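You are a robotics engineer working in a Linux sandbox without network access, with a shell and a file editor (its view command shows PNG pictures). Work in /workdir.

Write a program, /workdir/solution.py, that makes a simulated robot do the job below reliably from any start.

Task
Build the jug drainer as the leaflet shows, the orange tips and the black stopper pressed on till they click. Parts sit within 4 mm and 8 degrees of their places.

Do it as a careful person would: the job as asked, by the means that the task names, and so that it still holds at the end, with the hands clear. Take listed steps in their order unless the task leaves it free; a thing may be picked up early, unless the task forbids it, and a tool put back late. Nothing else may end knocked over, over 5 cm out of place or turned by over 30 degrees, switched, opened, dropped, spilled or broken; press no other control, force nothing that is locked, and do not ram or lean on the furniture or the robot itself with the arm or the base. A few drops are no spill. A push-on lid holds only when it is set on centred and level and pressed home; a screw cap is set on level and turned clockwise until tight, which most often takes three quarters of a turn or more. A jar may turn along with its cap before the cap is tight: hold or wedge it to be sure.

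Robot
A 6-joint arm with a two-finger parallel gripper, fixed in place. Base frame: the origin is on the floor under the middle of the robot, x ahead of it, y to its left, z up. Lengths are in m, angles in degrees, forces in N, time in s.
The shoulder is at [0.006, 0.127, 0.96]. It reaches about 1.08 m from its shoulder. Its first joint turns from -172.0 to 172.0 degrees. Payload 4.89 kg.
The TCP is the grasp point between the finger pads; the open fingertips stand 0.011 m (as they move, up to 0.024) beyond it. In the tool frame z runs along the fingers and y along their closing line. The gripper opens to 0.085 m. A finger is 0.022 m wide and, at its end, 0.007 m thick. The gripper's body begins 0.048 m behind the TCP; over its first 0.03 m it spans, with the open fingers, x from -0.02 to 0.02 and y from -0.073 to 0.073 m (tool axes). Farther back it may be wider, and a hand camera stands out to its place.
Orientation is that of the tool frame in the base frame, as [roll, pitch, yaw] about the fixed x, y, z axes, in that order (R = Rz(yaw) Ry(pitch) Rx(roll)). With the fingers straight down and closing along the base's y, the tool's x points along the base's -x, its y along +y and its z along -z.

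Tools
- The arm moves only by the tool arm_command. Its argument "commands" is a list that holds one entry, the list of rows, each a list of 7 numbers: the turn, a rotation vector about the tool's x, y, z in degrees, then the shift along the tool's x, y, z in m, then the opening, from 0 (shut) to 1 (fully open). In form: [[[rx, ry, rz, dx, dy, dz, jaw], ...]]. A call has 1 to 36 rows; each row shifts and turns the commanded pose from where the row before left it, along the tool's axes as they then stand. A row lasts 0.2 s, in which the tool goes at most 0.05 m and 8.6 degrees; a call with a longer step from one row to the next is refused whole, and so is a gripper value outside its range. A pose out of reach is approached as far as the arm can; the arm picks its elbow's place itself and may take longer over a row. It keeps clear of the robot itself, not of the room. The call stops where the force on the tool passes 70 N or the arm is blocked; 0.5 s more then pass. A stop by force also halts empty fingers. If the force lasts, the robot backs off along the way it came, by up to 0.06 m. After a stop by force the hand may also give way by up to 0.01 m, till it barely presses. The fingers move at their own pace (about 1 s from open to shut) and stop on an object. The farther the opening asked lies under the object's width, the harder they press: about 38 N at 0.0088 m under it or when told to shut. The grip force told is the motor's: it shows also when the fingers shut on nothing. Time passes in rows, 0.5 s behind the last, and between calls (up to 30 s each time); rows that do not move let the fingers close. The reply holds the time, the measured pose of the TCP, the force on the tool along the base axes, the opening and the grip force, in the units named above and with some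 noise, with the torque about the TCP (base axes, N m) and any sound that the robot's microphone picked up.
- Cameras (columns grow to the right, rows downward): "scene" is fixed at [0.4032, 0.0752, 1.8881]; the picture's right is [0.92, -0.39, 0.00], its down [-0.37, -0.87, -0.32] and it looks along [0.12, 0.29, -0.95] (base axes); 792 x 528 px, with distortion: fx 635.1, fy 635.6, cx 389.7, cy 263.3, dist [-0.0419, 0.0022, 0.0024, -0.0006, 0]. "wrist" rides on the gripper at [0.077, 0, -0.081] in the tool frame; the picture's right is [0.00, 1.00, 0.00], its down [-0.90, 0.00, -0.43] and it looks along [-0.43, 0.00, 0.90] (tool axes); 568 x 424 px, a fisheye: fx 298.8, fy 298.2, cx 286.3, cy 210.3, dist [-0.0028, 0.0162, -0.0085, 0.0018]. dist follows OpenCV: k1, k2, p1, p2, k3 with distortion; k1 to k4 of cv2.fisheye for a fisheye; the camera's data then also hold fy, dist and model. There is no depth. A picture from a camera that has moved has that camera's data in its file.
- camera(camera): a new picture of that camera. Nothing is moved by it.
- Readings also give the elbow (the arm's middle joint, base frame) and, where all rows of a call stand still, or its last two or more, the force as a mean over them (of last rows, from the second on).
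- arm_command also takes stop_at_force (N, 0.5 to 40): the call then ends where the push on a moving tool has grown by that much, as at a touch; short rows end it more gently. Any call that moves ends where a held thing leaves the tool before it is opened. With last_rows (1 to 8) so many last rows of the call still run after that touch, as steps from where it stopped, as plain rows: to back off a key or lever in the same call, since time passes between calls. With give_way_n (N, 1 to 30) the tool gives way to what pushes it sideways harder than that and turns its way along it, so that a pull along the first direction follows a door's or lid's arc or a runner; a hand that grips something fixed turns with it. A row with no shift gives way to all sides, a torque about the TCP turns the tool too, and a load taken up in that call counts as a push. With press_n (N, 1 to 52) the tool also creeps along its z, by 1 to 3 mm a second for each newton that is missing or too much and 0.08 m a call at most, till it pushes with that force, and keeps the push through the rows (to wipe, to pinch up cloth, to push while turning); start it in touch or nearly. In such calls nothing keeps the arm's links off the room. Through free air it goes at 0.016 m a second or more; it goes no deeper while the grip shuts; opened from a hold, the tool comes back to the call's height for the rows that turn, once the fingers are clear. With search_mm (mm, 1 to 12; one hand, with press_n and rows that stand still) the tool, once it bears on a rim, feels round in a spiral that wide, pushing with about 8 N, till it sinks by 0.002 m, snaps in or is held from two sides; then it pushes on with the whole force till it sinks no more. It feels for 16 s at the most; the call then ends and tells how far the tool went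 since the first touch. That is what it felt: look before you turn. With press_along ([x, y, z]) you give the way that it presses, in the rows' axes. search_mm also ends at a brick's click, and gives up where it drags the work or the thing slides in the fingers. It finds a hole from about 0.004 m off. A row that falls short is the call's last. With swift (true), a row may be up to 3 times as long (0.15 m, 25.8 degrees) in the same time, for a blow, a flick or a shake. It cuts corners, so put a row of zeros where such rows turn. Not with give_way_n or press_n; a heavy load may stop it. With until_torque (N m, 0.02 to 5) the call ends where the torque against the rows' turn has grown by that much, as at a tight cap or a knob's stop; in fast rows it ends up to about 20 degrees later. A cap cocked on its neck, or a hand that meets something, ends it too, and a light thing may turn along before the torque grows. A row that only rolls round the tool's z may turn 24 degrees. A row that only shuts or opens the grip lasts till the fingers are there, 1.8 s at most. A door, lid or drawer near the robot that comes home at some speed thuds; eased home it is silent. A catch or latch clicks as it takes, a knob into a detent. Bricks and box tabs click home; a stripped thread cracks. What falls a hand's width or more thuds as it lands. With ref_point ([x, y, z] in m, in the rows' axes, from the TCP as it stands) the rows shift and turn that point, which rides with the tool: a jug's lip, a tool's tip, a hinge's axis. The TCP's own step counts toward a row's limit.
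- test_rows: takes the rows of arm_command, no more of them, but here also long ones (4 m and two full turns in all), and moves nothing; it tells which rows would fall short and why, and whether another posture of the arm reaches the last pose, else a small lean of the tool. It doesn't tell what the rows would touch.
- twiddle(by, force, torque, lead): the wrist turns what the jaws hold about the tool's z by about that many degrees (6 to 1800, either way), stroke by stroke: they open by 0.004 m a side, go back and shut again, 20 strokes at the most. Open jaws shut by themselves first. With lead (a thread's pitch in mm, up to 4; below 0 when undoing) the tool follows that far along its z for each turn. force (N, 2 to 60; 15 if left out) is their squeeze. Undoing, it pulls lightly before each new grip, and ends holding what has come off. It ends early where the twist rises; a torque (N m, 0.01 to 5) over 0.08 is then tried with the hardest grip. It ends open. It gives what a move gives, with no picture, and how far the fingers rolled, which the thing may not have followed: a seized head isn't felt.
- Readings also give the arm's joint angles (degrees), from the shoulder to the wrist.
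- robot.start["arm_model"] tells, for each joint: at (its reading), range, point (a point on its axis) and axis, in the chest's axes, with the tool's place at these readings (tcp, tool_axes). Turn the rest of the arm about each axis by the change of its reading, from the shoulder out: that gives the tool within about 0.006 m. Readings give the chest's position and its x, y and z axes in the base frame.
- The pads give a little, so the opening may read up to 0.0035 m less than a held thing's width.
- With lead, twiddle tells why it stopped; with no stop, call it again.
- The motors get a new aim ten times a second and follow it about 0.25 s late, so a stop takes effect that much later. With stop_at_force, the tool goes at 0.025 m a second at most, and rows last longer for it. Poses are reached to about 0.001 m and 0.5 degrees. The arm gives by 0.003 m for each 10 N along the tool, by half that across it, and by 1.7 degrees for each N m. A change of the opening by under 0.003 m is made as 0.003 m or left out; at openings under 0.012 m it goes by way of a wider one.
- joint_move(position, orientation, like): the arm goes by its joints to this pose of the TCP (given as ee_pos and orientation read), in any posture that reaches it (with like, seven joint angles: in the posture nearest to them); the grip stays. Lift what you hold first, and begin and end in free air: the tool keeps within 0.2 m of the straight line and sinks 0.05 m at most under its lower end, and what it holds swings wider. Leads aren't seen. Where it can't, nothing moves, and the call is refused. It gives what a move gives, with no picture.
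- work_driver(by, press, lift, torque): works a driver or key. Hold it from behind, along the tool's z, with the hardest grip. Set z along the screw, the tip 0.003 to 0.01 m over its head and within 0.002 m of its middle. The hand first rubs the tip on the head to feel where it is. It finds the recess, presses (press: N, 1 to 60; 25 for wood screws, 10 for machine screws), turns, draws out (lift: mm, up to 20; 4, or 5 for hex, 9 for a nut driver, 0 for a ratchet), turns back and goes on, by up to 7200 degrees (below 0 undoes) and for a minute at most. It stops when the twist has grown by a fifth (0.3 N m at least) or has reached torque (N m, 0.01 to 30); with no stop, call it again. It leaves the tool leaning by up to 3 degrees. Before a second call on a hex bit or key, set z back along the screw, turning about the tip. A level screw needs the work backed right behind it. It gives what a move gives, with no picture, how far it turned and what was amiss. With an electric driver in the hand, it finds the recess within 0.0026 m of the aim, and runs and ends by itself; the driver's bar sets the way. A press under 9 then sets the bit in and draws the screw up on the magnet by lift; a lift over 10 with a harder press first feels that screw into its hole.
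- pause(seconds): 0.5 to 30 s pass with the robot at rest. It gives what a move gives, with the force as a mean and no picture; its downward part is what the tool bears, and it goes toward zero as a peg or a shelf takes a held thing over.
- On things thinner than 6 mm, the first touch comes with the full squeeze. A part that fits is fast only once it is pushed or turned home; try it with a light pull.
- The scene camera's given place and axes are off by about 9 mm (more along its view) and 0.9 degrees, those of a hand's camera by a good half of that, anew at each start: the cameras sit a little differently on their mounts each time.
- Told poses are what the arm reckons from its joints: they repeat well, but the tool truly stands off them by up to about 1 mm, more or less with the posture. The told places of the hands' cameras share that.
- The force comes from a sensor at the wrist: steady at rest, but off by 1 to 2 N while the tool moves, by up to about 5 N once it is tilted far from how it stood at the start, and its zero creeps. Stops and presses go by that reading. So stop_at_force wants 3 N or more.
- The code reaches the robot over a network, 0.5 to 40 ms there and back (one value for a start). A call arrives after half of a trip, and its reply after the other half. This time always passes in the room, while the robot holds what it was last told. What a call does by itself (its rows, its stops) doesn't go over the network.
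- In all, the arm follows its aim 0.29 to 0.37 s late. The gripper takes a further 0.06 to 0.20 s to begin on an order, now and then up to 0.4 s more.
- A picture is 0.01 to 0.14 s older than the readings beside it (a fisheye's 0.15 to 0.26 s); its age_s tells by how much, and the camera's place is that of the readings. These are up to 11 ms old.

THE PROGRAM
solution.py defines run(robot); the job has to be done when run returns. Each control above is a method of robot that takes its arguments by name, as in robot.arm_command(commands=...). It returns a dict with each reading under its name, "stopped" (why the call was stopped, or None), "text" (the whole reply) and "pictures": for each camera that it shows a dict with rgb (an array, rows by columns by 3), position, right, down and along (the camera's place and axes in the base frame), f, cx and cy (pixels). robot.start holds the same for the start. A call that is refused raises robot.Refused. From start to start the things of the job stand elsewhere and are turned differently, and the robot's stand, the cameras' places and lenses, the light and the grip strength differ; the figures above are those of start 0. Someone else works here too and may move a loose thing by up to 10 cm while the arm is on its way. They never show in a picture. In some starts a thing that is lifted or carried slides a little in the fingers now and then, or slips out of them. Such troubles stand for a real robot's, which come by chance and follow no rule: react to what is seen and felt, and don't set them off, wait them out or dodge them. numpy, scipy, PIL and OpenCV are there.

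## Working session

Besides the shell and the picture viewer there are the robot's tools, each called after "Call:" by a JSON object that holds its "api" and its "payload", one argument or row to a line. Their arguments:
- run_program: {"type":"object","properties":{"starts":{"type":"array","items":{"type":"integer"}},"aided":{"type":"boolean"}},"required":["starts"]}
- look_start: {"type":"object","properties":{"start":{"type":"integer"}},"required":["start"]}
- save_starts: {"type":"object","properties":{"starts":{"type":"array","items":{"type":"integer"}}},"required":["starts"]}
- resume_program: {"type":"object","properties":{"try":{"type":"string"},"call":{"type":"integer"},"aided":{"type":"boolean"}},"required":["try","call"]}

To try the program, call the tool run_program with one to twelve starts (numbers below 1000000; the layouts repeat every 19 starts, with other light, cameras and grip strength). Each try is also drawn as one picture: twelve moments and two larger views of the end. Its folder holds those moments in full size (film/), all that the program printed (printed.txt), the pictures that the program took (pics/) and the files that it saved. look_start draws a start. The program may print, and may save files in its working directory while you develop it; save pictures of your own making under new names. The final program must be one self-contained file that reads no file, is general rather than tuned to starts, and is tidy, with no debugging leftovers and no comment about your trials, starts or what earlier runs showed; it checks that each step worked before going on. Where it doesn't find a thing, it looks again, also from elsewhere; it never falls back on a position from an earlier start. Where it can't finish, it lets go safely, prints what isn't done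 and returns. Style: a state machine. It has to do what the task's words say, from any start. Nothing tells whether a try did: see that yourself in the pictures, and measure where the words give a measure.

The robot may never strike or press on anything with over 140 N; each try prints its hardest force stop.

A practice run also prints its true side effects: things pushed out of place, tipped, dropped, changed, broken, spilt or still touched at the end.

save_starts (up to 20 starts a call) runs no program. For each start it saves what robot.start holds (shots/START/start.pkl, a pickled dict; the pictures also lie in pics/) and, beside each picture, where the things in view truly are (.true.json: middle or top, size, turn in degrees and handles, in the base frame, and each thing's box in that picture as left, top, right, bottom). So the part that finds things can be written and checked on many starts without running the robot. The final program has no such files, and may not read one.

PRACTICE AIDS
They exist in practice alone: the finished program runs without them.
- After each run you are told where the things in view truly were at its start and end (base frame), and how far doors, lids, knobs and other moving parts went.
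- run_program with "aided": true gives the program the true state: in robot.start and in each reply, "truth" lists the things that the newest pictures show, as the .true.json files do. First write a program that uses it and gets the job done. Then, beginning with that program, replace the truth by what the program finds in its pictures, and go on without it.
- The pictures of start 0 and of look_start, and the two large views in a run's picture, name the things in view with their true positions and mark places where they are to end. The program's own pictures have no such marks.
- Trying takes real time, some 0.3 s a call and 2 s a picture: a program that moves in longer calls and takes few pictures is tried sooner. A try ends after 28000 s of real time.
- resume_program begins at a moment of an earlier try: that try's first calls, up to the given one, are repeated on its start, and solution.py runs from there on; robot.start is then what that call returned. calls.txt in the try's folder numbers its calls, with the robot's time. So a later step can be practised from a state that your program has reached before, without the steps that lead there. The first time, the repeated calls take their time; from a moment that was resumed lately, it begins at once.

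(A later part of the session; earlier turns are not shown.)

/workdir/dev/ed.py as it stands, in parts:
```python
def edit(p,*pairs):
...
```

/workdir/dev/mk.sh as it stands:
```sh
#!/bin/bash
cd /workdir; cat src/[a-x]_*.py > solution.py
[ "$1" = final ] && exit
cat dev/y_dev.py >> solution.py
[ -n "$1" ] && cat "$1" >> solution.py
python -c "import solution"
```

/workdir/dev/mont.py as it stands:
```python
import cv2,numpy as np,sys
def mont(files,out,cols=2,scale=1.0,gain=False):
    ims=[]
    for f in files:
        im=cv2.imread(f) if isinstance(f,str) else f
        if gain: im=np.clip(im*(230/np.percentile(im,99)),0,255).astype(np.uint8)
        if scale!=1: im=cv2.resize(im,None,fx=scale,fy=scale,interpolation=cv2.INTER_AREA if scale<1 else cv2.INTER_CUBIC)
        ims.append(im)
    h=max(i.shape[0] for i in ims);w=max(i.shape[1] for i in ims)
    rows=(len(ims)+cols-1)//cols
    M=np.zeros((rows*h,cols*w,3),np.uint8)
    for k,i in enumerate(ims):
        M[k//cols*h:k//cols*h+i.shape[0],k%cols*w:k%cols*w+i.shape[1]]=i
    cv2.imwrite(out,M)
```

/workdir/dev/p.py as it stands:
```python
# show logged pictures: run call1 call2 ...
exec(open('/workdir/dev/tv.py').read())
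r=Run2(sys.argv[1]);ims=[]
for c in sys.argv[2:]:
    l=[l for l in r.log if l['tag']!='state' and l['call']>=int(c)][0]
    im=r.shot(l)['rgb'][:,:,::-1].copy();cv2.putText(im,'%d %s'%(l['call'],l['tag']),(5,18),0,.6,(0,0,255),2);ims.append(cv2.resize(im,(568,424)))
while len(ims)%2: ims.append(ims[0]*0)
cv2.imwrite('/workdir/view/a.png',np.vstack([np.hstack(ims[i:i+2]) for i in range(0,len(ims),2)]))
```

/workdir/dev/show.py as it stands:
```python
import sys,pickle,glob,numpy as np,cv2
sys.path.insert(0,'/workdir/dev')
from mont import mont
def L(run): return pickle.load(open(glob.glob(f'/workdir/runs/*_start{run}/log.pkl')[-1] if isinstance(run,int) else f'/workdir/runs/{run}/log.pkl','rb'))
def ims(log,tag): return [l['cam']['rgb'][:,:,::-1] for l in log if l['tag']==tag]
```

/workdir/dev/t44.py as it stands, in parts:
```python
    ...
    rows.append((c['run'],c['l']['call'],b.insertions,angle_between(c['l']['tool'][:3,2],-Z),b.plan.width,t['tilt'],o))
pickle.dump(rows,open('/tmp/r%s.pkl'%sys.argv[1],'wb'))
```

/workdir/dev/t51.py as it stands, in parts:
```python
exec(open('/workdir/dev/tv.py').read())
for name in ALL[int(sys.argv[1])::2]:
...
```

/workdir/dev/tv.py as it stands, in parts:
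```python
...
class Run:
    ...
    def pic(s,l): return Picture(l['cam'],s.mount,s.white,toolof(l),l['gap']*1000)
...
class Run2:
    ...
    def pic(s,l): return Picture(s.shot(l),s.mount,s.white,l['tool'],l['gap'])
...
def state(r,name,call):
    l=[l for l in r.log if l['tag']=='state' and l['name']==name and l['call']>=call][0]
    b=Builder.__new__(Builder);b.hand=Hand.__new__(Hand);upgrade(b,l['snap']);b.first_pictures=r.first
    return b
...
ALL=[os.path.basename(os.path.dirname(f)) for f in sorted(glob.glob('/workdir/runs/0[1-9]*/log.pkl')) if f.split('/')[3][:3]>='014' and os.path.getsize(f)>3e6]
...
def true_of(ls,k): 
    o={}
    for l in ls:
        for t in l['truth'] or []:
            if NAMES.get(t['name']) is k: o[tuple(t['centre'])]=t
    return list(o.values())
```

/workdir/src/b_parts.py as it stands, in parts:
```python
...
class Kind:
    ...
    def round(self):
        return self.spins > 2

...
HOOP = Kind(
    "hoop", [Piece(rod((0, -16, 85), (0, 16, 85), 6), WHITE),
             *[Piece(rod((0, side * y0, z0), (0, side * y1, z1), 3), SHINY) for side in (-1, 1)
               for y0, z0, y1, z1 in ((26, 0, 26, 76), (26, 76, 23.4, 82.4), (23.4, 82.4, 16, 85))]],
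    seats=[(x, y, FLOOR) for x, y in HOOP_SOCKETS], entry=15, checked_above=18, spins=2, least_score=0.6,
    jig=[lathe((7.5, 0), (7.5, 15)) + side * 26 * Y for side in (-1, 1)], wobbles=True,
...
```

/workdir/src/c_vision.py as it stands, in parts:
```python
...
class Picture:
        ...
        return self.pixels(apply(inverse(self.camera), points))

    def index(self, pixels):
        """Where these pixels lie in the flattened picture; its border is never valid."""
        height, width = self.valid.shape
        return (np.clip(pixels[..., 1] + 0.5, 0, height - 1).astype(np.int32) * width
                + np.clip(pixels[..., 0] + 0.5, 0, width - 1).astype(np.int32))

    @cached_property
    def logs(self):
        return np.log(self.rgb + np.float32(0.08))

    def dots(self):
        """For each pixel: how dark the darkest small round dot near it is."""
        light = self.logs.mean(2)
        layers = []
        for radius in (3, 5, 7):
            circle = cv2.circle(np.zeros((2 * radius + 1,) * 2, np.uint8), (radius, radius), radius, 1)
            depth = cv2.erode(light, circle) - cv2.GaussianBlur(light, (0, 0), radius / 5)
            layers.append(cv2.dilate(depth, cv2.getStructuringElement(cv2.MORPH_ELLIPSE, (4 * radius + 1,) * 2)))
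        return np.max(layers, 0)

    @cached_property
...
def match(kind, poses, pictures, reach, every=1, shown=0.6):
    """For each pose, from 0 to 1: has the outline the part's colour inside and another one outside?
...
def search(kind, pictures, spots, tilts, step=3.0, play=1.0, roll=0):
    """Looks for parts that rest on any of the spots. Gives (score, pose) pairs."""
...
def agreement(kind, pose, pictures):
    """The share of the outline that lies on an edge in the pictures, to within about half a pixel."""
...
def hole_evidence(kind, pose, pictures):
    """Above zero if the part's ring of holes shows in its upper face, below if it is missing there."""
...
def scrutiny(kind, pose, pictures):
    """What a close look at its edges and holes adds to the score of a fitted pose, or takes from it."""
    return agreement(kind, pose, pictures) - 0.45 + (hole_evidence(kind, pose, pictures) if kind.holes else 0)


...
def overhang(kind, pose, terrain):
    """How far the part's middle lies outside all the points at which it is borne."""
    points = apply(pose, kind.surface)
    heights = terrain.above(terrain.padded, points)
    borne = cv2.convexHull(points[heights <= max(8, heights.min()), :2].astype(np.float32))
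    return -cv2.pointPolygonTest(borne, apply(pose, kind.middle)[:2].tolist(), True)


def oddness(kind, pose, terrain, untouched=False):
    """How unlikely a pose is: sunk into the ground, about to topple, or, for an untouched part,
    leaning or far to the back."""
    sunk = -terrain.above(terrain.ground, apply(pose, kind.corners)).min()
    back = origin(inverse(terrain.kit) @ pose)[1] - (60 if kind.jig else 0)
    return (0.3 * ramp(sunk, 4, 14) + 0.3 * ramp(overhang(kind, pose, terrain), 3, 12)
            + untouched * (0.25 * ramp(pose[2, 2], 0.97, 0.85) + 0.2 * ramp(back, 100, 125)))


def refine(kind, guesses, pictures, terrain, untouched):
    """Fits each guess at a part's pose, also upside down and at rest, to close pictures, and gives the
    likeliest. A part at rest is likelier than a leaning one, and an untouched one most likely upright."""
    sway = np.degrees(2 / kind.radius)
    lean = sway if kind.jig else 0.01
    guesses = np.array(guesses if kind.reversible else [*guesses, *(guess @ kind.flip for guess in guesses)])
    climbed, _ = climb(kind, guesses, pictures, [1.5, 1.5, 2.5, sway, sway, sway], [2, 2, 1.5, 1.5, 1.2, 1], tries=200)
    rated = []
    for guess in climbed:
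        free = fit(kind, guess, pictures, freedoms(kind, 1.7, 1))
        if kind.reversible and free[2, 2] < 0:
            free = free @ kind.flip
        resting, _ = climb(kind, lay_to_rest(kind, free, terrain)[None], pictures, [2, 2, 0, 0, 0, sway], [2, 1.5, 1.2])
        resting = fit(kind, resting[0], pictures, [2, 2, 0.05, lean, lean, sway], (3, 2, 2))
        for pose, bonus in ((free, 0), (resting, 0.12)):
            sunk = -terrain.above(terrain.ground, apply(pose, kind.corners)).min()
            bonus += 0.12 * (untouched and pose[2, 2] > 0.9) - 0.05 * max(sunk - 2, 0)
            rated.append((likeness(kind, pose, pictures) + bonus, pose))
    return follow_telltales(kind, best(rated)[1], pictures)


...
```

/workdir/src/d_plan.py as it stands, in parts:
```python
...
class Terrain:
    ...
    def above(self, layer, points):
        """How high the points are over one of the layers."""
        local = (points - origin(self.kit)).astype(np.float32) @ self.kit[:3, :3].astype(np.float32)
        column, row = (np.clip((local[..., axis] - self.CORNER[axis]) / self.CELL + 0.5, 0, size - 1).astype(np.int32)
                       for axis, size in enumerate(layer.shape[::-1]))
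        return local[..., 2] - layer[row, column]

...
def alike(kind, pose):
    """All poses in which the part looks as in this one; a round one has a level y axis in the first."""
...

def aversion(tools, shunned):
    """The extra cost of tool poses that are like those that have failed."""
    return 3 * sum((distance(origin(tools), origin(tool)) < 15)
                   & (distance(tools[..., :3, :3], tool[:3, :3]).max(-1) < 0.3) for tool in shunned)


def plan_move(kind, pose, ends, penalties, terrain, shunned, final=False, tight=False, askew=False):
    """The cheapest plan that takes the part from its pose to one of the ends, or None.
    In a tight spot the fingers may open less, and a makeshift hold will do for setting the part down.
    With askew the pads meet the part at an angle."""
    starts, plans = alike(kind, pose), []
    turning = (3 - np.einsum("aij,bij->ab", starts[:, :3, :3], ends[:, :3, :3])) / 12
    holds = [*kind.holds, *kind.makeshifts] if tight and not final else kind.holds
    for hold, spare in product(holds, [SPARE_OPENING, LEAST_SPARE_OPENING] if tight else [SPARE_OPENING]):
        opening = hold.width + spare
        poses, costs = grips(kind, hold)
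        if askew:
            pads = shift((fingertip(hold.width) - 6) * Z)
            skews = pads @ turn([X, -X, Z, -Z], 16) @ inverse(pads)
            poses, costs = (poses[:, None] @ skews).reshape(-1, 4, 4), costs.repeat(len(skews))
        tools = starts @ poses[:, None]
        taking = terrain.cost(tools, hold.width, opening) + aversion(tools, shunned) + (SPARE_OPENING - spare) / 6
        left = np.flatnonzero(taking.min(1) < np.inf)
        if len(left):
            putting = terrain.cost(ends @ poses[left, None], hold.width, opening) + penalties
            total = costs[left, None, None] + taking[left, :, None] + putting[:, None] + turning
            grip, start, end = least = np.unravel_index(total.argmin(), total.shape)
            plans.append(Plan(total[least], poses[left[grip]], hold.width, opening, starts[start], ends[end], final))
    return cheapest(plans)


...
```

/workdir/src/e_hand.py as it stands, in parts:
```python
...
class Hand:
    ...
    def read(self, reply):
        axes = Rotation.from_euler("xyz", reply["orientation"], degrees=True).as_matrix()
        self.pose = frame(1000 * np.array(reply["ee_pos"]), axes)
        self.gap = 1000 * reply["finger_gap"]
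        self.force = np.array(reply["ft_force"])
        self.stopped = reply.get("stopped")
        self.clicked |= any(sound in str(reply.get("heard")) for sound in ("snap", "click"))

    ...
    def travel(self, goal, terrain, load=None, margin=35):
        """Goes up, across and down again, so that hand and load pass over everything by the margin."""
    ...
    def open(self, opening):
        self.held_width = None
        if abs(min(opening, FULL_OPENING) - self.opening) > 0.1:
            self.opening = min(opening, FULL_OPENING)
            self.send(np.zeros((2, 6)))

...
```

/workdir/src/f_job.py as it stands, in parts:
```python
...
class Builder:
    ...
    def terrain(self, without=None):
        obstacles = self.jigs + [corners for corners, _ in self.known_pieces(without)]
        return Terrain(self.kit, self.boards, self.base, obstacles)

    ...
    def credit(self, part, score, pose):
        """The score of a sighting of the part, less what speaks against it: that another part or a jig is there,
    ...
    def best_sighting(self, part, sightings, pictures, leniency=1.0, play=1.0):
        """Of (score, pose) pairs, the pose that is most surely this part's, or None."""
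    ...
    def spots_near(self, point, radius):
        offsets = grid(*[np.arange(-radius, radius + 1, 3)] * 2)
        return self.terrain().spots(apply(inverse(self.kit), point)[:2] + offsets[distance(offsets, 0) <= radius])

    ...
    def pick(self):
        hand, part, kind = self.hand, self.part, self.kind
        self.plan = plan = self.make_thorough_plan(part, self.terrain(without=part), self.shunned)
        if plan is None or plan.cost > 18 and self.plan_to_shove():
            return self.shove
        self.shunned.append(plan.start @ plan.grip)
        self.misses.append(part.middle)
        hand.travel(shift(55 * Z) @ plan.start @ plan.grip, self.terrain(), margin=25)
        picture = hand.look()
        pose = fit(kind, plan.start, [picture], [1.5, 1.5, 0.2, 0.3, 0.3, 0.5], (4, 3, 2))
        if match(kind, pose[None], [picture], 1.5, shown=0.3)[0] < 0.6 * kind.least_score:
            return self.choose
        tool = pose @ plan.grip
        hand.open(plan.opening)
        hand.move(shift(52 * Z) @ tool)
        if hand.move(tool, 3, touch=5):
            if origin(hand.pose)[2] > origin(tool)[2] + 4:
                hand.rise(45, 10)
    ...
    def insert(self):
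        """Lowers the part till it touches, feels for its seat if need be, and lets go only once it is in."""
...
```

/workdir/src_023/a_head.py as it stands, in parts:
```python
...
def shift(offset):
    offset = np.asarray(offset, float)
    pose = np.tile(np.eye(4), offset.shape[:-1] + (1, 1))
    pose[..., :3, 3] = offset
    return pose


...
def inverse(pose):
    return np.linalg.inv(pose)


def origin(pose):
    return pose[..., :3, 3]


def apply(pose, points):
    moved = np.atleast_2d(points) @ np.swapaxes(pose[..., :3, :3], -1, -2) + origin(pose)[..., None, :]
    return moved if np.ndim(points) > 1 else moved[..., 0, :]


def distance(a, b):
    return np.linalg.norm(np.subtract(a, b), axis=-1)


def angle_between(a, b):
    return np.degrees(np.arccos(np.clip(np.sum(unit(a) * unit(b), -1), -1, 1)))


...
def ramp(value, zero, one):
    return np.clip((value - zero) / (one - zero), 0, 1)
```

```bash
cd /workdir; export OMP_NUM_THREADS=1 OPENBLAS_NUM_THREADS=1; python dev/v.py 024_start70 40 160 | cut -c1-900 | head -20; python dev/v.py 024_start73 340 1000 | cut -c1-1100 | head -50; python dev/p.py 024_start70 60 72 74 78
```

```text
post 0: |LOCAT44 [-265.9 28.9 84. ] tilt 0 ERR [-0.5 0.2 -0.8]/ 0 |PICK48 c0.4T w 16 lean 15->15 gap 16.0 [-1.6 0. 117.8] |CARRY55 DROPPED at [94.9 42.8 182.5] EXC Slipped err [599.2 394.6 891.7] self.carry_to(shift((self.kind.entry - self.kind.let_go + 20) * Z) @ s |RECOV57 > 60 {} {'thud'} [1.5, -0.2, -0.5] z 942.0 |SEEK60 [161.4 186.6 7.8] tilt 89 ERR [-0.1 0.1 -1. ]/ 90
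post 0: |LOCAT68 [160.7 186.9 8. ] tilt 89 ERR [-0.3 0.8 -0.8]/ 90 |PICK74 > 77 {12} F [-1.3, 0.5, 0.9] z 903.7 EXC Blocked err [766.8 406.5 903.7] hand.travel(shift(55 * Z) @ plan.start @ plan.grip, self.terrain(), ma |BACK_77
post 0: |INSPE78
post 0: |LOCAT87 [160.6 186.8 8. ] tilt 89 ERR [-0.5 0.9 -0.8]/ 90 |PICK95 > 98 {12} F [-1.4, -0.3, -1.0] z 904.1 EXC Blocked err [769.7 396.7 904.1] hand.travel(shift(55 * Z) @ plan.start @ plan.grip, self.terrain(), ma |BACK_98
post 0: |INSPE99
post 0: |LOCAT108 [160.5 186.8 8. ] tilt 89 ERR [-0.6 0.9 -0.8]/ 90 |PICK116 > 119 {12} F [-0.5, 0.3, -0.5] z 904.6 EXC Blocked err [758.4 426. 904.6] hand.travel(shift(55 * Z) @ plan.start @ plan.grip, self.terrain(), ma |BACK_119
post 0: |INSPE120
post 0: |LOCAT129 [160.7 186.6 8. ] tilt 89 ERR [-0.5 0.6 -0.8]/ 90 |PICK137 > 140 {12} F [-0.1, -0.2, -2.0] z 905.7 EXC Blocked err [762. 415.8 905.7] hand.travel(shift(55 * Z) @ plan.start @ plan.grip, self.terrain(), ma |BACK_140
post 0: |INSPE141
post 0: |LOCAT150 [160.6 186.8 8. ] tilt 89 ERR [-0.5 0.9 -0.8]/ 90 |PICK158 > 161 {12} F [-1.1, 0.0, -1.1] z 904.6 EXC Blocked err [768.8 399.9 904.6] hand.travel(shift(55 * Z) @ plan.start @ plan.grip, self.terrain(), ma

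hoop 1: |LOCAT342 [299.8 -79.4 54.5] tilt 1 ERR [-0.5 1.3 1.2]/ 0 |PICK346 c0.3T w 58 lean 1->0 gap 57.7 [-0. -0. 62.7] |CARRY353 |ALIGN356 slip [-0.1 -0.1 0.1] [0.1 0.4 0. ] goal z 793.4 |INSER358 F z 793.4 > 360 {P8, } {} [-1.5, -4.6, 9.4] z 793.2 |VERIF363 [-115. -53.5 65.3] tilt 4 ERR [0.2 0.6 0.1]/ 4 seat 1
hoop 2: |LOCAT369 [359.9 -78.8 54.5] tilt 0 ERR [0.4 1.3 1.2]/ 0 |PICK373 c0.3T w 58 lean 0->0 gap 57.7 [-0. -0. 64.2] |CARRY380 DROPPED at [96.7 -63.5 120.8] EXC Slipped err [525. 460. 831.6] self.carry_to(shift((self.kind.entry - self.kind.let_go + 20) * Z) @ s |RECOV382 |SEEK385 [92.9 -68.3 39.6] tilt 110 ERR [-0.1 0.3 0.3]/ 110
hoop 2: |LOCAT393 [92.3 -68.1 40. ] tilt 111 ERR [-0.4 0.9 0.7]/ 110 |PICK399 c9.3F w 6 lean 28->6 gap 5.6 [-22.6 26. 45.5] |SET_D406
hoop 2: |LOCAT412 [649.8 -3.5 4.6] tilt 88 ERR [-4.1 -1.2 0.4]/ 88 |PICK419 c5.8T w 58 lean 43->45 gap 57.7 [17.9 0. 71.2] |CARRY426 |ALIGN429 slip [1.5 0.1 -1. ] [0.4 1.5 -0.2] goal z 803.7 |INSER431 F z 821.4 |ALIGN433 slip [2.6 -0. -2.6] [-0.2 4.3 -0.4] goal z 805.6 |INSER437 F z 804.4 > 439 {P8, } {} [0.5, -0.9, 7.3] z 804.0 |VERIF442 [-80.9 -53.4 65.5] tilt 0 ERR [24.3 -23.4 0.3]/ 4
hoop 2: |INSPE447
hoop 2: |LOCAT454 [-64.7 -43.9 24.6] tilt 84 ERR [-3.4 -2.1 -1.6]/ 84 |PICK458 c6.4T w 58 lean 46->38 gap 57.7 [-17.5 -0. 75.8] |CARRY465 |ALIGN469 slip [-1.5 -0. 1.3] [0. -1. 1.9] goal z 806.4 |INSER473 F z 821.8 |ALIGN475 slip [-1.6 0. 1.2] [0.2 -0.8 2.3] goal z 806.6 |INSER477 F z 821.8 F z 821.8 F z 819.4 F z 806.0 > 488 {P8, } {} [0.7, -2.0, 6.0] z 805.9 |VERIF491 [-81.1 -53.6 65.2] tilt 0 ERR [-0.9 0.6 1. ]/ 0 seat 2
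hoop 2: |INSPE496
hoop 1: |LOCAT507 [-117.2 -53.8 65.5] tilt 0 ERR [-26.6 25.9 1.3]/ 0 |SEEK511 [-133.1 -95.5 57.7] tilt 91 ERR [1.7 -1.4 0.4]/ 90
hoop 1: |LOCAT518 [-135.9 -95.1 57. ] tilt 89 ERR [0. 1. -0.3]/ 90 |PICK524 c12.7F w 12 lean 17->30 gap 11.9 [-21.9 4.4 85. ] |SET_D531 F z 737.8
hoop 1: |LOCAT538 [648.8 -4.8 4.6] tilt 88 ERR [-3.7 -1.4 0.4]/ 88 |PICK545 c8.6T w 58 lean 51->38 gap 57.7 [-18.8 0. 77. ] |CARRY552 |ALIGN556 slip [-2.5 -0.4 -3.1] [-1.9 1. 2.1] goal z 811.7 |INSER562 F z 824.0 |ALIGN564 slip [-0.5 -0.3 -2.3] [-1. -4.5 2.3] goal z 809.9 |INSER570 F z 824.9 F z 825.1 F z 824.8 F z 825.3 F z 824.9 F z 809.0 > 587 {P8, } {} [0.5, -2.1, 8.8] z 808.8 |VERIF590 [-118.6 -54.3 65.5] tilt 0 ERR [-2.9 7.6 16.3]/ 54
hoop 1: |INSPE595
hoop 1: |LOCAT602 [-118.6 -54.3 65.5] tilt 0 ERR [-2.9 7.6 16.3]/ 54 |SEEK606
hoop 1: |SURVE613
hoop 1: |LOCAT634 [404.4 189.9 44.4] tilt 1 ERR [512.8 -167.9 -19.9]/ 5 |SEEK638 [418.8 127.5 22.2] tilt 94 ERR [478.9 -222.2 -42. ]/ 5
hoop 1: |LOCAT645 [418.8 127.5 22.2] tilt 94 ERR [478.9 -222.2 -42. ]/ 5 |SEEK651 [416.1 137.6 30.2] tilt 92 ERR [484.1 -213.3 -34.1]/ 5
hoop 1: |LOCAT658 [414.5 139. 26.5] tilt 93 ERR [484. -211.1 -37.8]/ 5 |PICK664 c20.5F w 12 lean 31->31 gap 85.1 [8.8 7.2 80. ] |SHOVE664 F z 768.8
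hoop 1: |INSPE671
hoop 1: |LOCAT679 [398.6 139.1 26.5] tilt 93 ERR [472.8 -199.8 -37.8]/ 5 |SEEK685 [422.1 145.2 33.9] tilt 82 ERR [493.7 -212.1 -30.4]/ 5
hoop 1: |LOCAT692 [428.3 143.7 32.6] tilt 92 ERR [497. -217.5 -31.7]/ 5 |PICK698 c26.3F w 12 lean 43->43 gap 85.1 [0. 23.5 61.5] |SHOVE698 F z 770.2
hoop 1: |INSPE707
hoop 1: |LOCAT715 [402.2 143.6 32.6] tilt 92 ERR [478.5 -199.2 -31.7]/ 5 |SEEK721 [412.9 152.9 36.9] tilt 91 ERR [492.7 -200.2 -27.3]/ 5
hoop 1: |LOCAT728 [413.6 153.5 35.3] tilt 91 ERR [493.5 -200.2 -29. ]/ 5 |PICK734 c21.3F w 12 lean 48->48 gap 85.1 [14. 14. 85.] |SHOVE734 F z 775.0
hoop 1: |INSPE743
hoop 1: |LOCAT751 [387.2 153.5 35.3] tilt 91 ERR [474.9 -181.6 -29. ]/ 5 |SEEK757 [421.1 162.6 28.8] tilt 88 ERR [505.3 -199. -35.5]/ 5
hoop 1: |LOCAT764 [421.1 160.9 31.4] tilt 86 ERR [504.1 -200.3 -32.9]/ 5 |PICK770 c17.9F w 12 lean 45->45 gap 85.1 [6.1 8. 80. ]
hoop 1: |LOCAT776 [421.5 159.5 33.4] tilt 87 ERR [503.5 -201.6 -30.9]/ 5 |PICK786 c20.2F w 12 lean 45->45 gap 85.1 [7.1 9.2 80. ] |SHOVE786 F z 772.6
hoop 1: |INSPE795
hoop 1: |LOCAT804 [395.3 159.8 33.4] tilt 87 ERR [485.1 -182.9 -30.9]/ 5 |SEEK810 [438.1 158.2 38.3] tilt 107 ERR [514.3 -214.2 -26. ]/ 5
hoop 1: |LOCAT817 [438.7 158.6 37. ] tilt 105 ERR [514.9 -214.3 -27.2]/ 5 |PICK823 F z 779.2 c15.7F w 12 lean 44->44 gap 25.2 [-3.8 5. 85. ]
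hoop 1: |INSPE831
hoop 1: |LOCAT841 [439. 159. 35.7] tilt 105 ERR [515.5 -214.3 -28.6]/ 5 |PICK847 c24.8F w 12 lean 30->30 gap 85.1 [0. 23.5 61.5] |SHOVE847 F z 770.9
hoop 1: |INSPE856
hoop 1: |LOCAT864 [423. 159.1 35.7] tilt 105 ERR [504.2 -202.9 -28.6]/ 5 |SEEK870 [440.2 188.6 22.2] tilt 91 ERR [537.2 -194.2 -42. ]/ 5
hoop 1: |LOCAT877 [440.2 188.6 22.2] tilt 91 ERR [537.2 -194.2 -42. ]/ 5 |SEEK883 [416.5 182.5 16.3] tilt 98 ERR [516.1 -181.8 -48. ]/ 5
hoop 1: |LOCAT890 [416.5 182.5 16.3] tilt 98 ERR [516.1 -181.8 -48. ]/ 5 |SEEK896 [410.9 168.6 37.1] tilt 72 ERR [502.3 -187.6 -27.2]/ 5
hoop 1: |LOCAT903 [417.9 169.9 4.6] tilt 88 ERR [508.2 -191.6 -59.6]/ 5 |PICK909 F z 781.9 c14.6F w 12 lean 30->30 gap 25.2 [-22.3 12.9 85. ]
hoop 1: |INSPE918
hoop 1: |LOCAT928 [417.9 169.9 4.6] tilt 88 ERR [508.2 -191.6 -59.6]/ 5 |SEEK934 [418.9 150.3 44.6] tilt 167 ERR [495.1 -206.2 -19.6]/ 5 |GIVE_941
```

View /workdir/view/a.png

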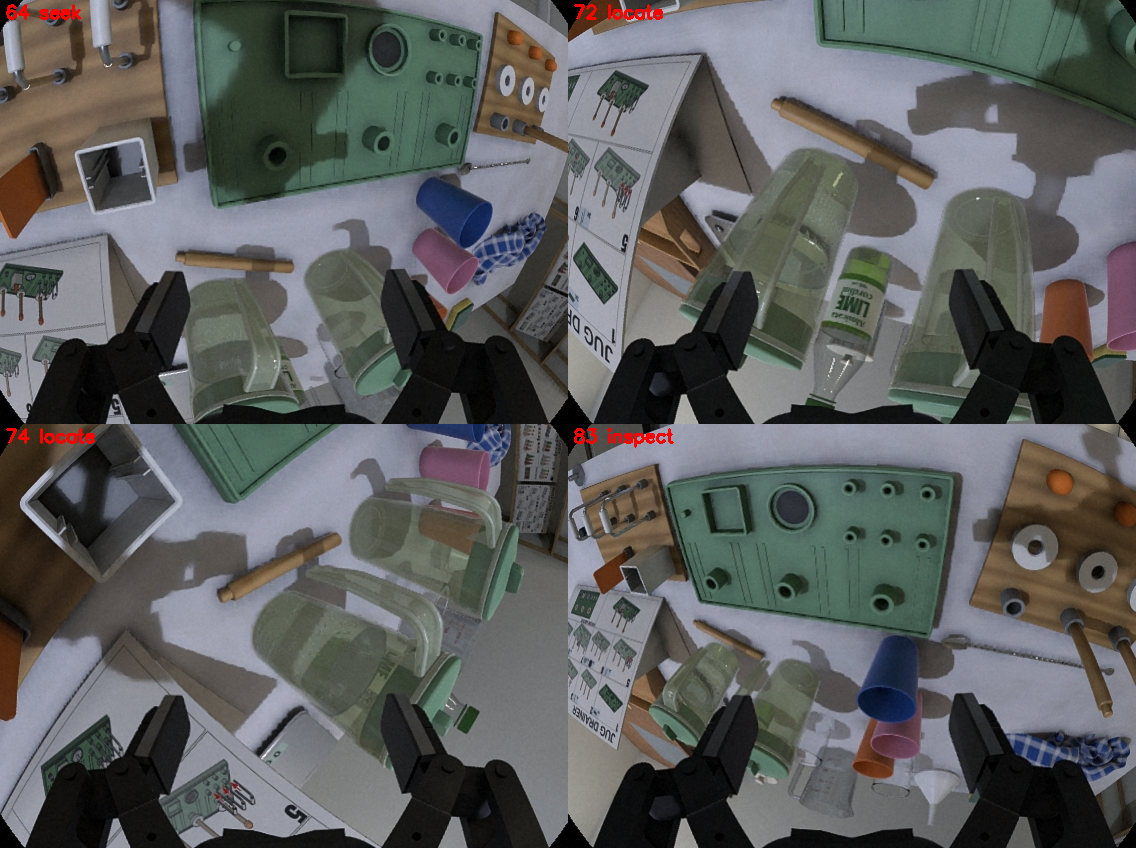

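```bash
cd /workdir; export OMP_NUM_THREADS=1 OPENBLAS_NUM_THREADS=1; cat > dev/t52.py <<'EOF'
# replay locate on touched parts; record score terms and whether the result is true
exec(open('/workdir/dev/tv.py').read())
rows=[]
for name in [n for n in ALL if n>'017'][int(sys.argv[1])::2]:
    r=Run2(name);S=[l for l in r.log if l['tag']=='state']
    for p,s,n in zip(S,S[1:],S[2:]):
        if s['name']!='locate' or s['snap']['kind'].split()[-1] not in sys.argv[2:]: continue
        b=state(r,'locate',s['call']);part=b.part;k=b.kind
        if part.source is None and b.attempts<2: continue
        ls=[l for l in r.log if l['tag']=='locate' and s['call']<l['call']<=n['call']];ps=[r.pic(l) for l in ls]
        if not ps: continue
        spots = b.spots_near(part.middle, 12);spots = np.vstack([spots, spots * (1, 1, 0) + apply(part.pose, k.corners)[:, 2].min() * Z])
        G=[q for q in [part.pose]+[b.best_sighting(part, search(k, ps, spots, [t]), ps, 0.8) for t in k.rests] if q is not None]
        ter=b.terrain(without=part);P=refine(k,G,ps,ter,part.source is None);m=apply(P,k.middle)
        T=true_of(ls,k);t=T and min(T,key=lambda t:distance(m,np.array(t['centre'])*1000));e=distance(m,np.array(t['centre'])*1000) if t else 999
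        pieces=[replace(k,pieces=[q]) for q in (k.pieces[0],k.pieces[1],k.pieces[4])] if k is HOOP else []
        rows.append(dict(run=name,call=s['call'],kind=k.name,err=e,at=apply(inverse(b.kit),m),tilt=angle_between(P[:3,2],Z),match=match(k,P[None],ps,1.5)[0],agree=agreement(k,P,ps),scr=scrutiny(k,P,ps),odd=oddness(k,P,ter),cred=b.credit(part,1,P)-1,
            each=[agreement(k,P,[q]) for q in ps],parts=[agreement(q,P,ps) for q in pieces]))
pickle.dump(rows,open('/tmp/r%s.pkl'%sys.argv[1],'wb'))
EOF
cat > dev/t53.py <<'EOF'
import pickle,numpy as np
np.set_printoptions(precision=2,suppress=True,linewidth=220)
R=sum([pickle.load(open('/tmp/r%d.pkl'%i,'rb')) for i in(0,1)],[])
for k in sorted({r['kind'] for r in R}):
  for good in(1,0):
    S=sorted([r for r in R if r['kind']==k and (r['err']<9)==good],key=lambda r:r['match']+r['scr']-r['odd']+r['cred'],reverse=not good);print(k,'TRUE' if good else 'GHOST',len(S))
    for r in S[:14]: print('  ',r['run'][2:],r['call'],'err %.0f'%r['err'],r['at'].round(),'tilt %.0f total %.2f m %.2f a %.2f odd %.2f cred %.2f'%(r['tilt'],r['match']+r['scr']-r['odd']+r['cred'],r['match'],r['agree'],r['odd'],r['cred']),np.array(r['each']),np.array(r['parts']))
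EOF
(time python dev/t52.py 0 hoop) 2>&1 | tail -4 & python dev/t52.py 1 hoop; wait; python dev/t53.py
```

```text
real	2m39.401s
user	2m36.167s
sys	0m1.184s
hoop TRUE 60
   7_start43 332 err 4 [-206. -117.    9.] tilt 87 total 0.42 m 0.74 a 0.43 odd 0.30 cred 0.00 [0.4  0.43 0.46] [0.42 0.44 0.46]
   7_start43 348 err 4 [-205. -113.    5.] tilt 88 total 0.44 m 0.75 a 0.44 odd 0.30 cred 0.00 [0.46 0.4  0.44] [0.52 0.38 0.44]
   3_start67 482 err 3 [-214.  164.    5.] tilt 89 total 0.44 m 0.74 a 0.46 odd 0.00 cred -0.30 [0.37 0.53 0.48] [0.48 0.43 0.45]
   0_start52 901 err 3 [-176.  -60.   25.] tilt 90 total 0.51 m 0.68 a 0.36 odd 0.00 cred -0.08 [0.31 0.4  0.37] [0.27 0.37 0.36]
   7_start42 378 err 7 [-278. -107.   14.] tilt 90 total 0.51 m 0.66 a 0.30 odd 0.00 cred 0.00 [0.36 0.22 0.33] [0.29 0.29 0.3 ]
   0_start52 855 err 5 [-174.  -62.   29.] tilt 102 total 0.54 m 0.69 a 0.41 odd 0.00 cred -0.11 [0.34 0.37 0.5 ] [0.36 0.38 0.42]
   0_start51 376 err 8 [-103.  -39.   25.] tilt 86 total 0.55 m 0.59 a 0.41 odd 0.00 cred 0.00 [0.43 0.38] [0.28 0.43 0.43]
   3_start67 463 err 3 [-214.  163.    5.] tilt 89 total 0.56 m 0.76 a 0.49 odd 0.00 cred -0.24 [0.43 0.55 0.48] [0.51 0.5  0.48]
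   0_start50 721 err 5 [-65. -65.  25.] tilt 92 total 0.58 m 0.66 a 0.37 odd 0.00 cred 0.00 [0.44 0.31] [0.36 0.33 0.39]
   7_start42 393 err 6 [-281. -114.    8.] tilt 96 total 0.60 m 0.66 a 0.39 odd 0.00 cred 0.00 [0.35 0.39 0.43] [0.31 0.42 0.39]
   3_start66 450 err 3 [681. -42.   5.] tilt 87 total 0.61 m 0.64 a 0.41 odd 0.00 cred 0.00 [0.5  0.3  0.45] [0.27 0.46 0.42]
   0_start53 477 err 1 [564. -44.   5.] tilt 89 total 0.61 m 0.60 a 0.46 odd 0.00 cred 0.00 [0.39 0.43 0.58] [0.28 0.6  0.39]
   7_start43 318 err 1 [-214. -111.   14.] tilt 89 total 0.64 m 0.75 a 0.34 odd 0.00 cred 0.00 [0.33 0.35 0.33] [0.33 0.31 0.35]
   3_start67 444 err 3 [-214.  163.    5.] tilt 89 total 0.66 m 0.75 a 0.48 odd 0.00 cred -0.12 [0.37 0.55 0.51] [0.53 0.49 0.44]
hoop GHOST 103
   0_start50 636 err 14 [ 93. -35.  25.] tilt 90 total 0.68 m 0.73 a 0.40 odd 0.00 cred 0.00 [0.31 0.45 0.45] [0.62 0.29 0.38]
   4_start68 843 err 171 [  27. -120.   17.] tilt 91 total 0.59 m 0.58 a 0.45 odd 0.00 cred 0.00 [0.48 0.45 0.43] [0.09 0.66 0.42]
   4_start68 728 err 61 [-130. -100.   34.] tilt 91 total 0.58 m 0.57 a 0.51 odd 0.00 cred -0.04 [0.57 0.57 0.36] [0.13 0.62 0.41]
   4_start73 764 err 543 [421. 161.  31.] tilt 86 total 0.57 m 0.61 a 0.41 odd 0.00 cred 0.00 [0.47 0.4  0.37] [0.22 0.49 0.38]
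   4_start73 841 err 559 [439. 159.  36.] tilt 105 total 0.50 m 0.65 a 0.42 odd 0.00 cred -0.12 [0.46 0.48 0.31] [0.18 0.57 0.33]
   4_start73 728 err 533 [414. 153.  35.] tilt 91 total 0.49 m 0.59 a 0.35 odd 0.00 cred 0.00 [0.48 0.33 0.24] [0.21 0.43 0.32]
   4_start73 658 err 529 [415. 139.  26.] tilt 93 total 0.49 m 0.59 a 0.44 odd 0.01 cred -0.08 [0.51 0.53 0.27] [0.19 0.64 0.33]
   4_start73 692 err 543 [428. 144.  32.] tilt 92 total 0.48 m 0.54 a 0.42 odd 0.00 cred -0.04 [0.49 0.5  0.27] [0.1  0.6  0.36]
   3_start67 752 err 11 [  48. -104.   11.] tilt 93 total 0.46 m 0.75 a 0.37 odd 0.21 cred 0.00 [0.33 0.42 0.36] [0.38 0.29 0.41]
   4_start68 946 err 203 [  74. -106.   45.] tilt 96 total 0.46 m 0.53 a 0.39 odd 0.01 cred 0.00 [0.41 0.45 0.3 ] [0.1  0.51 0.29]
   4_start73 776 err 543 [422. 160.  33.] tilt 87 total 0.45 m 0.66 a 0.37 odd 0.00 cred -0.12 [0.47 0.34 0.3 ] [0.23 0.43 0.37]
   4_start73 903 err 546 [418. 170.   5.] tilt 88 total 0.45 m 0.55 a 0.35 odd 0.00 cred 0.00 [0.39 0.32 0.34] [0.17 0.33 0.46]
   4_start68 497 err 219 [411. 173.  24.] tilt 91 total 0.45 m 0.60 a 0.43 odd 0.08 cred -0.05 [0.49 0.57 0.3 ] [0.3  0.44 0.37]
   0_start53 525 err 15 [-69. -69.  25.] tilt 88 total 0.45 m 0.58 a 0.32 odd 0.00 cred 0.00 [0.41 0.22] [0.05 0.46 0.29]
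```

```bash
cd /workdir; export OMP_NUM_THREADS=1 OPENBLAS_NUM_THREADS=1; cp -r src src_024; python - <<'EOF'
import sys;sys.path.insert(0,'dev')
from ed import edit
edit('src/b_parts.py',('''    @cached_property
    def inverted(self):''','''    @cached_property
    def hallmark(self):
        """Its first piece alone, which is the hardest to mistake."""
        return replace(self, pieces=self.pieces[:1]) if self.wobbles else self

    @cached_property
    def inverted(self):'''))
edit('src/c_vision.py',
('''    return agreement(kind, pose, pictures) - 0.45 + (hole_evidence(kind, pose, pictures) if kind.holes else 0)
''','''    edges = np.mean([agreement(shape, pose, pictures) for shape in {kind, kind.hallmark}])
    return edges - 0.45 + (hole_evidence(kind, pose, pictures) if kind.holes else 0)
'''),
(('def oddness(','def refine('),'''def oddness(kind, pose, terrain, untouched=False):
    """How unlikely a pose is: sunk into the ground, about to topple, back among the other things
    on the table or, for an untouched part, leaning."""
    sunk = -terrain.above(terrain.ground, apply(pose, kind.corners)).min()
    back = apply(inverse(terrain.kit) @ pose, kind.middle)[1] - (60 if untouched and kind.jig else 0)
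    return (0.3 * ramp(sunk, 4, 14) + 0.3 * ramp(overhang(kind, pose, terrain), 3, 12)
            + (0.2 if untouched else 0.12) * ramp(back, 100, 125) + 0.25 * untouched * ramp(pose[2, 2], 0.97, 0.85))


'''))
edit('src/d_plan.py',(('def aversion(','def plan_move'),'''def aversion(tools, shunned):
    """The extra cost of tool poses near those that have failed, the more so if they are turned alike."""
    return sum(ramp(distance(origin(tools), origin(tool)), 30, 15)
               * (1 + 2 * (distance(tools[..., :3, :3], tool[:3, :3]).max(-1) < 0.3)) for tool in shunned)


'''))
edit('src/f_job.py',('''        self.misses.append(part.middle)
        hand.travel(shift(55 * Z) @ plan.start @ plan.grip, self.terrain(), margin=25)
''','''        hand.travel(shift(55 * Z) @ plan.start @ plan.grip, self.terrain(), margin=25)
        self.misses.append(part.middle)
'''))
EOF
python dev/t47.py | head -2; (time python dev/t48.py 0 d) 2>&1 | tail -4 & python dev/t48.py 1 d; wait; cat /tmp/d_?.txt | grep -E '<<<<|NOT' | grep -v "stopper.*None"; cat /tmp/d_?.txt | wc -l
```

```text
162
Counter({'hoop': 34, 'collar': 31, 'post': 27, 'orange tip': 22, 'drain disc': 16, 'spoon holder': 13, 'stopper': 11, 'divider': 8})

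real	3m42.782s
user	3m39.490s
sys	0m0.931s
015_start21 270 orange tip [ 87. 114.  18.] tilt 21 /163 err 9 2s <<<<
015_start21 729 orange tip [-157.   58.   37.] tilt 176 /0 err 6 1s <<<<
015_start21 949 hoop [-89. -36.  23.] tilt 86 /99 err 9 3s <<<<
015_start21 1639 drain disc [58. 86. 60.] tilt 159 /0 err 2077 2s <<<<
015_start23 1283 drain disc NOT FOUND; truth [([-1819.0, 937.0, -698.0], 132)] from [ 69. -58. 136.] 10s
015_start24 1174 drain disc [185. -60.  28.] tilt 122 /42 err 17 2s <<<<
015_start25 482 hoop [-73. -54.  37.] tilt 104 /113 err 6 3s <<<<
015_start26 756 drain disc [283. -36.  11.] tilt 154 /21 err 19 2s <<<<
017_start46 283 orange tip [-177.  122.    6.] tilt 172 /96 err 6 2s <<<<
020_start53 415 hoop [160. -64.  19.] tilt 99 /137 err 19 2s <<<<
023_start61 600 spoon holder [ 86. -47.  69.] tilt 13 /0 err 6 0s <<<<
023_start63 349 hoop NOT FOUND; truth [([362.0, -71.0, 53.0], 0), ([302.0, -70.0, 53.0], 0), ([154.0, 82.0, 14.0], 90)] from [157. -65. 103.] 35s
023_start67 404 hoop [-213.   93.   33.] tilt 130 /89 err 73 39s <<<<
024_start68 429 hoop NOT FOUND; truth [([361.0, -37.0, 54.0], 0), ([301.0, -42.0, 54.0], 0), ([8.0, -313.0, -705.0], 88)] from [-16. -47. 136.] 42s
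162
```

```bash
cd /workdir; dev/mk.sh; cp -r src src_025
```

```text
(no output)
```

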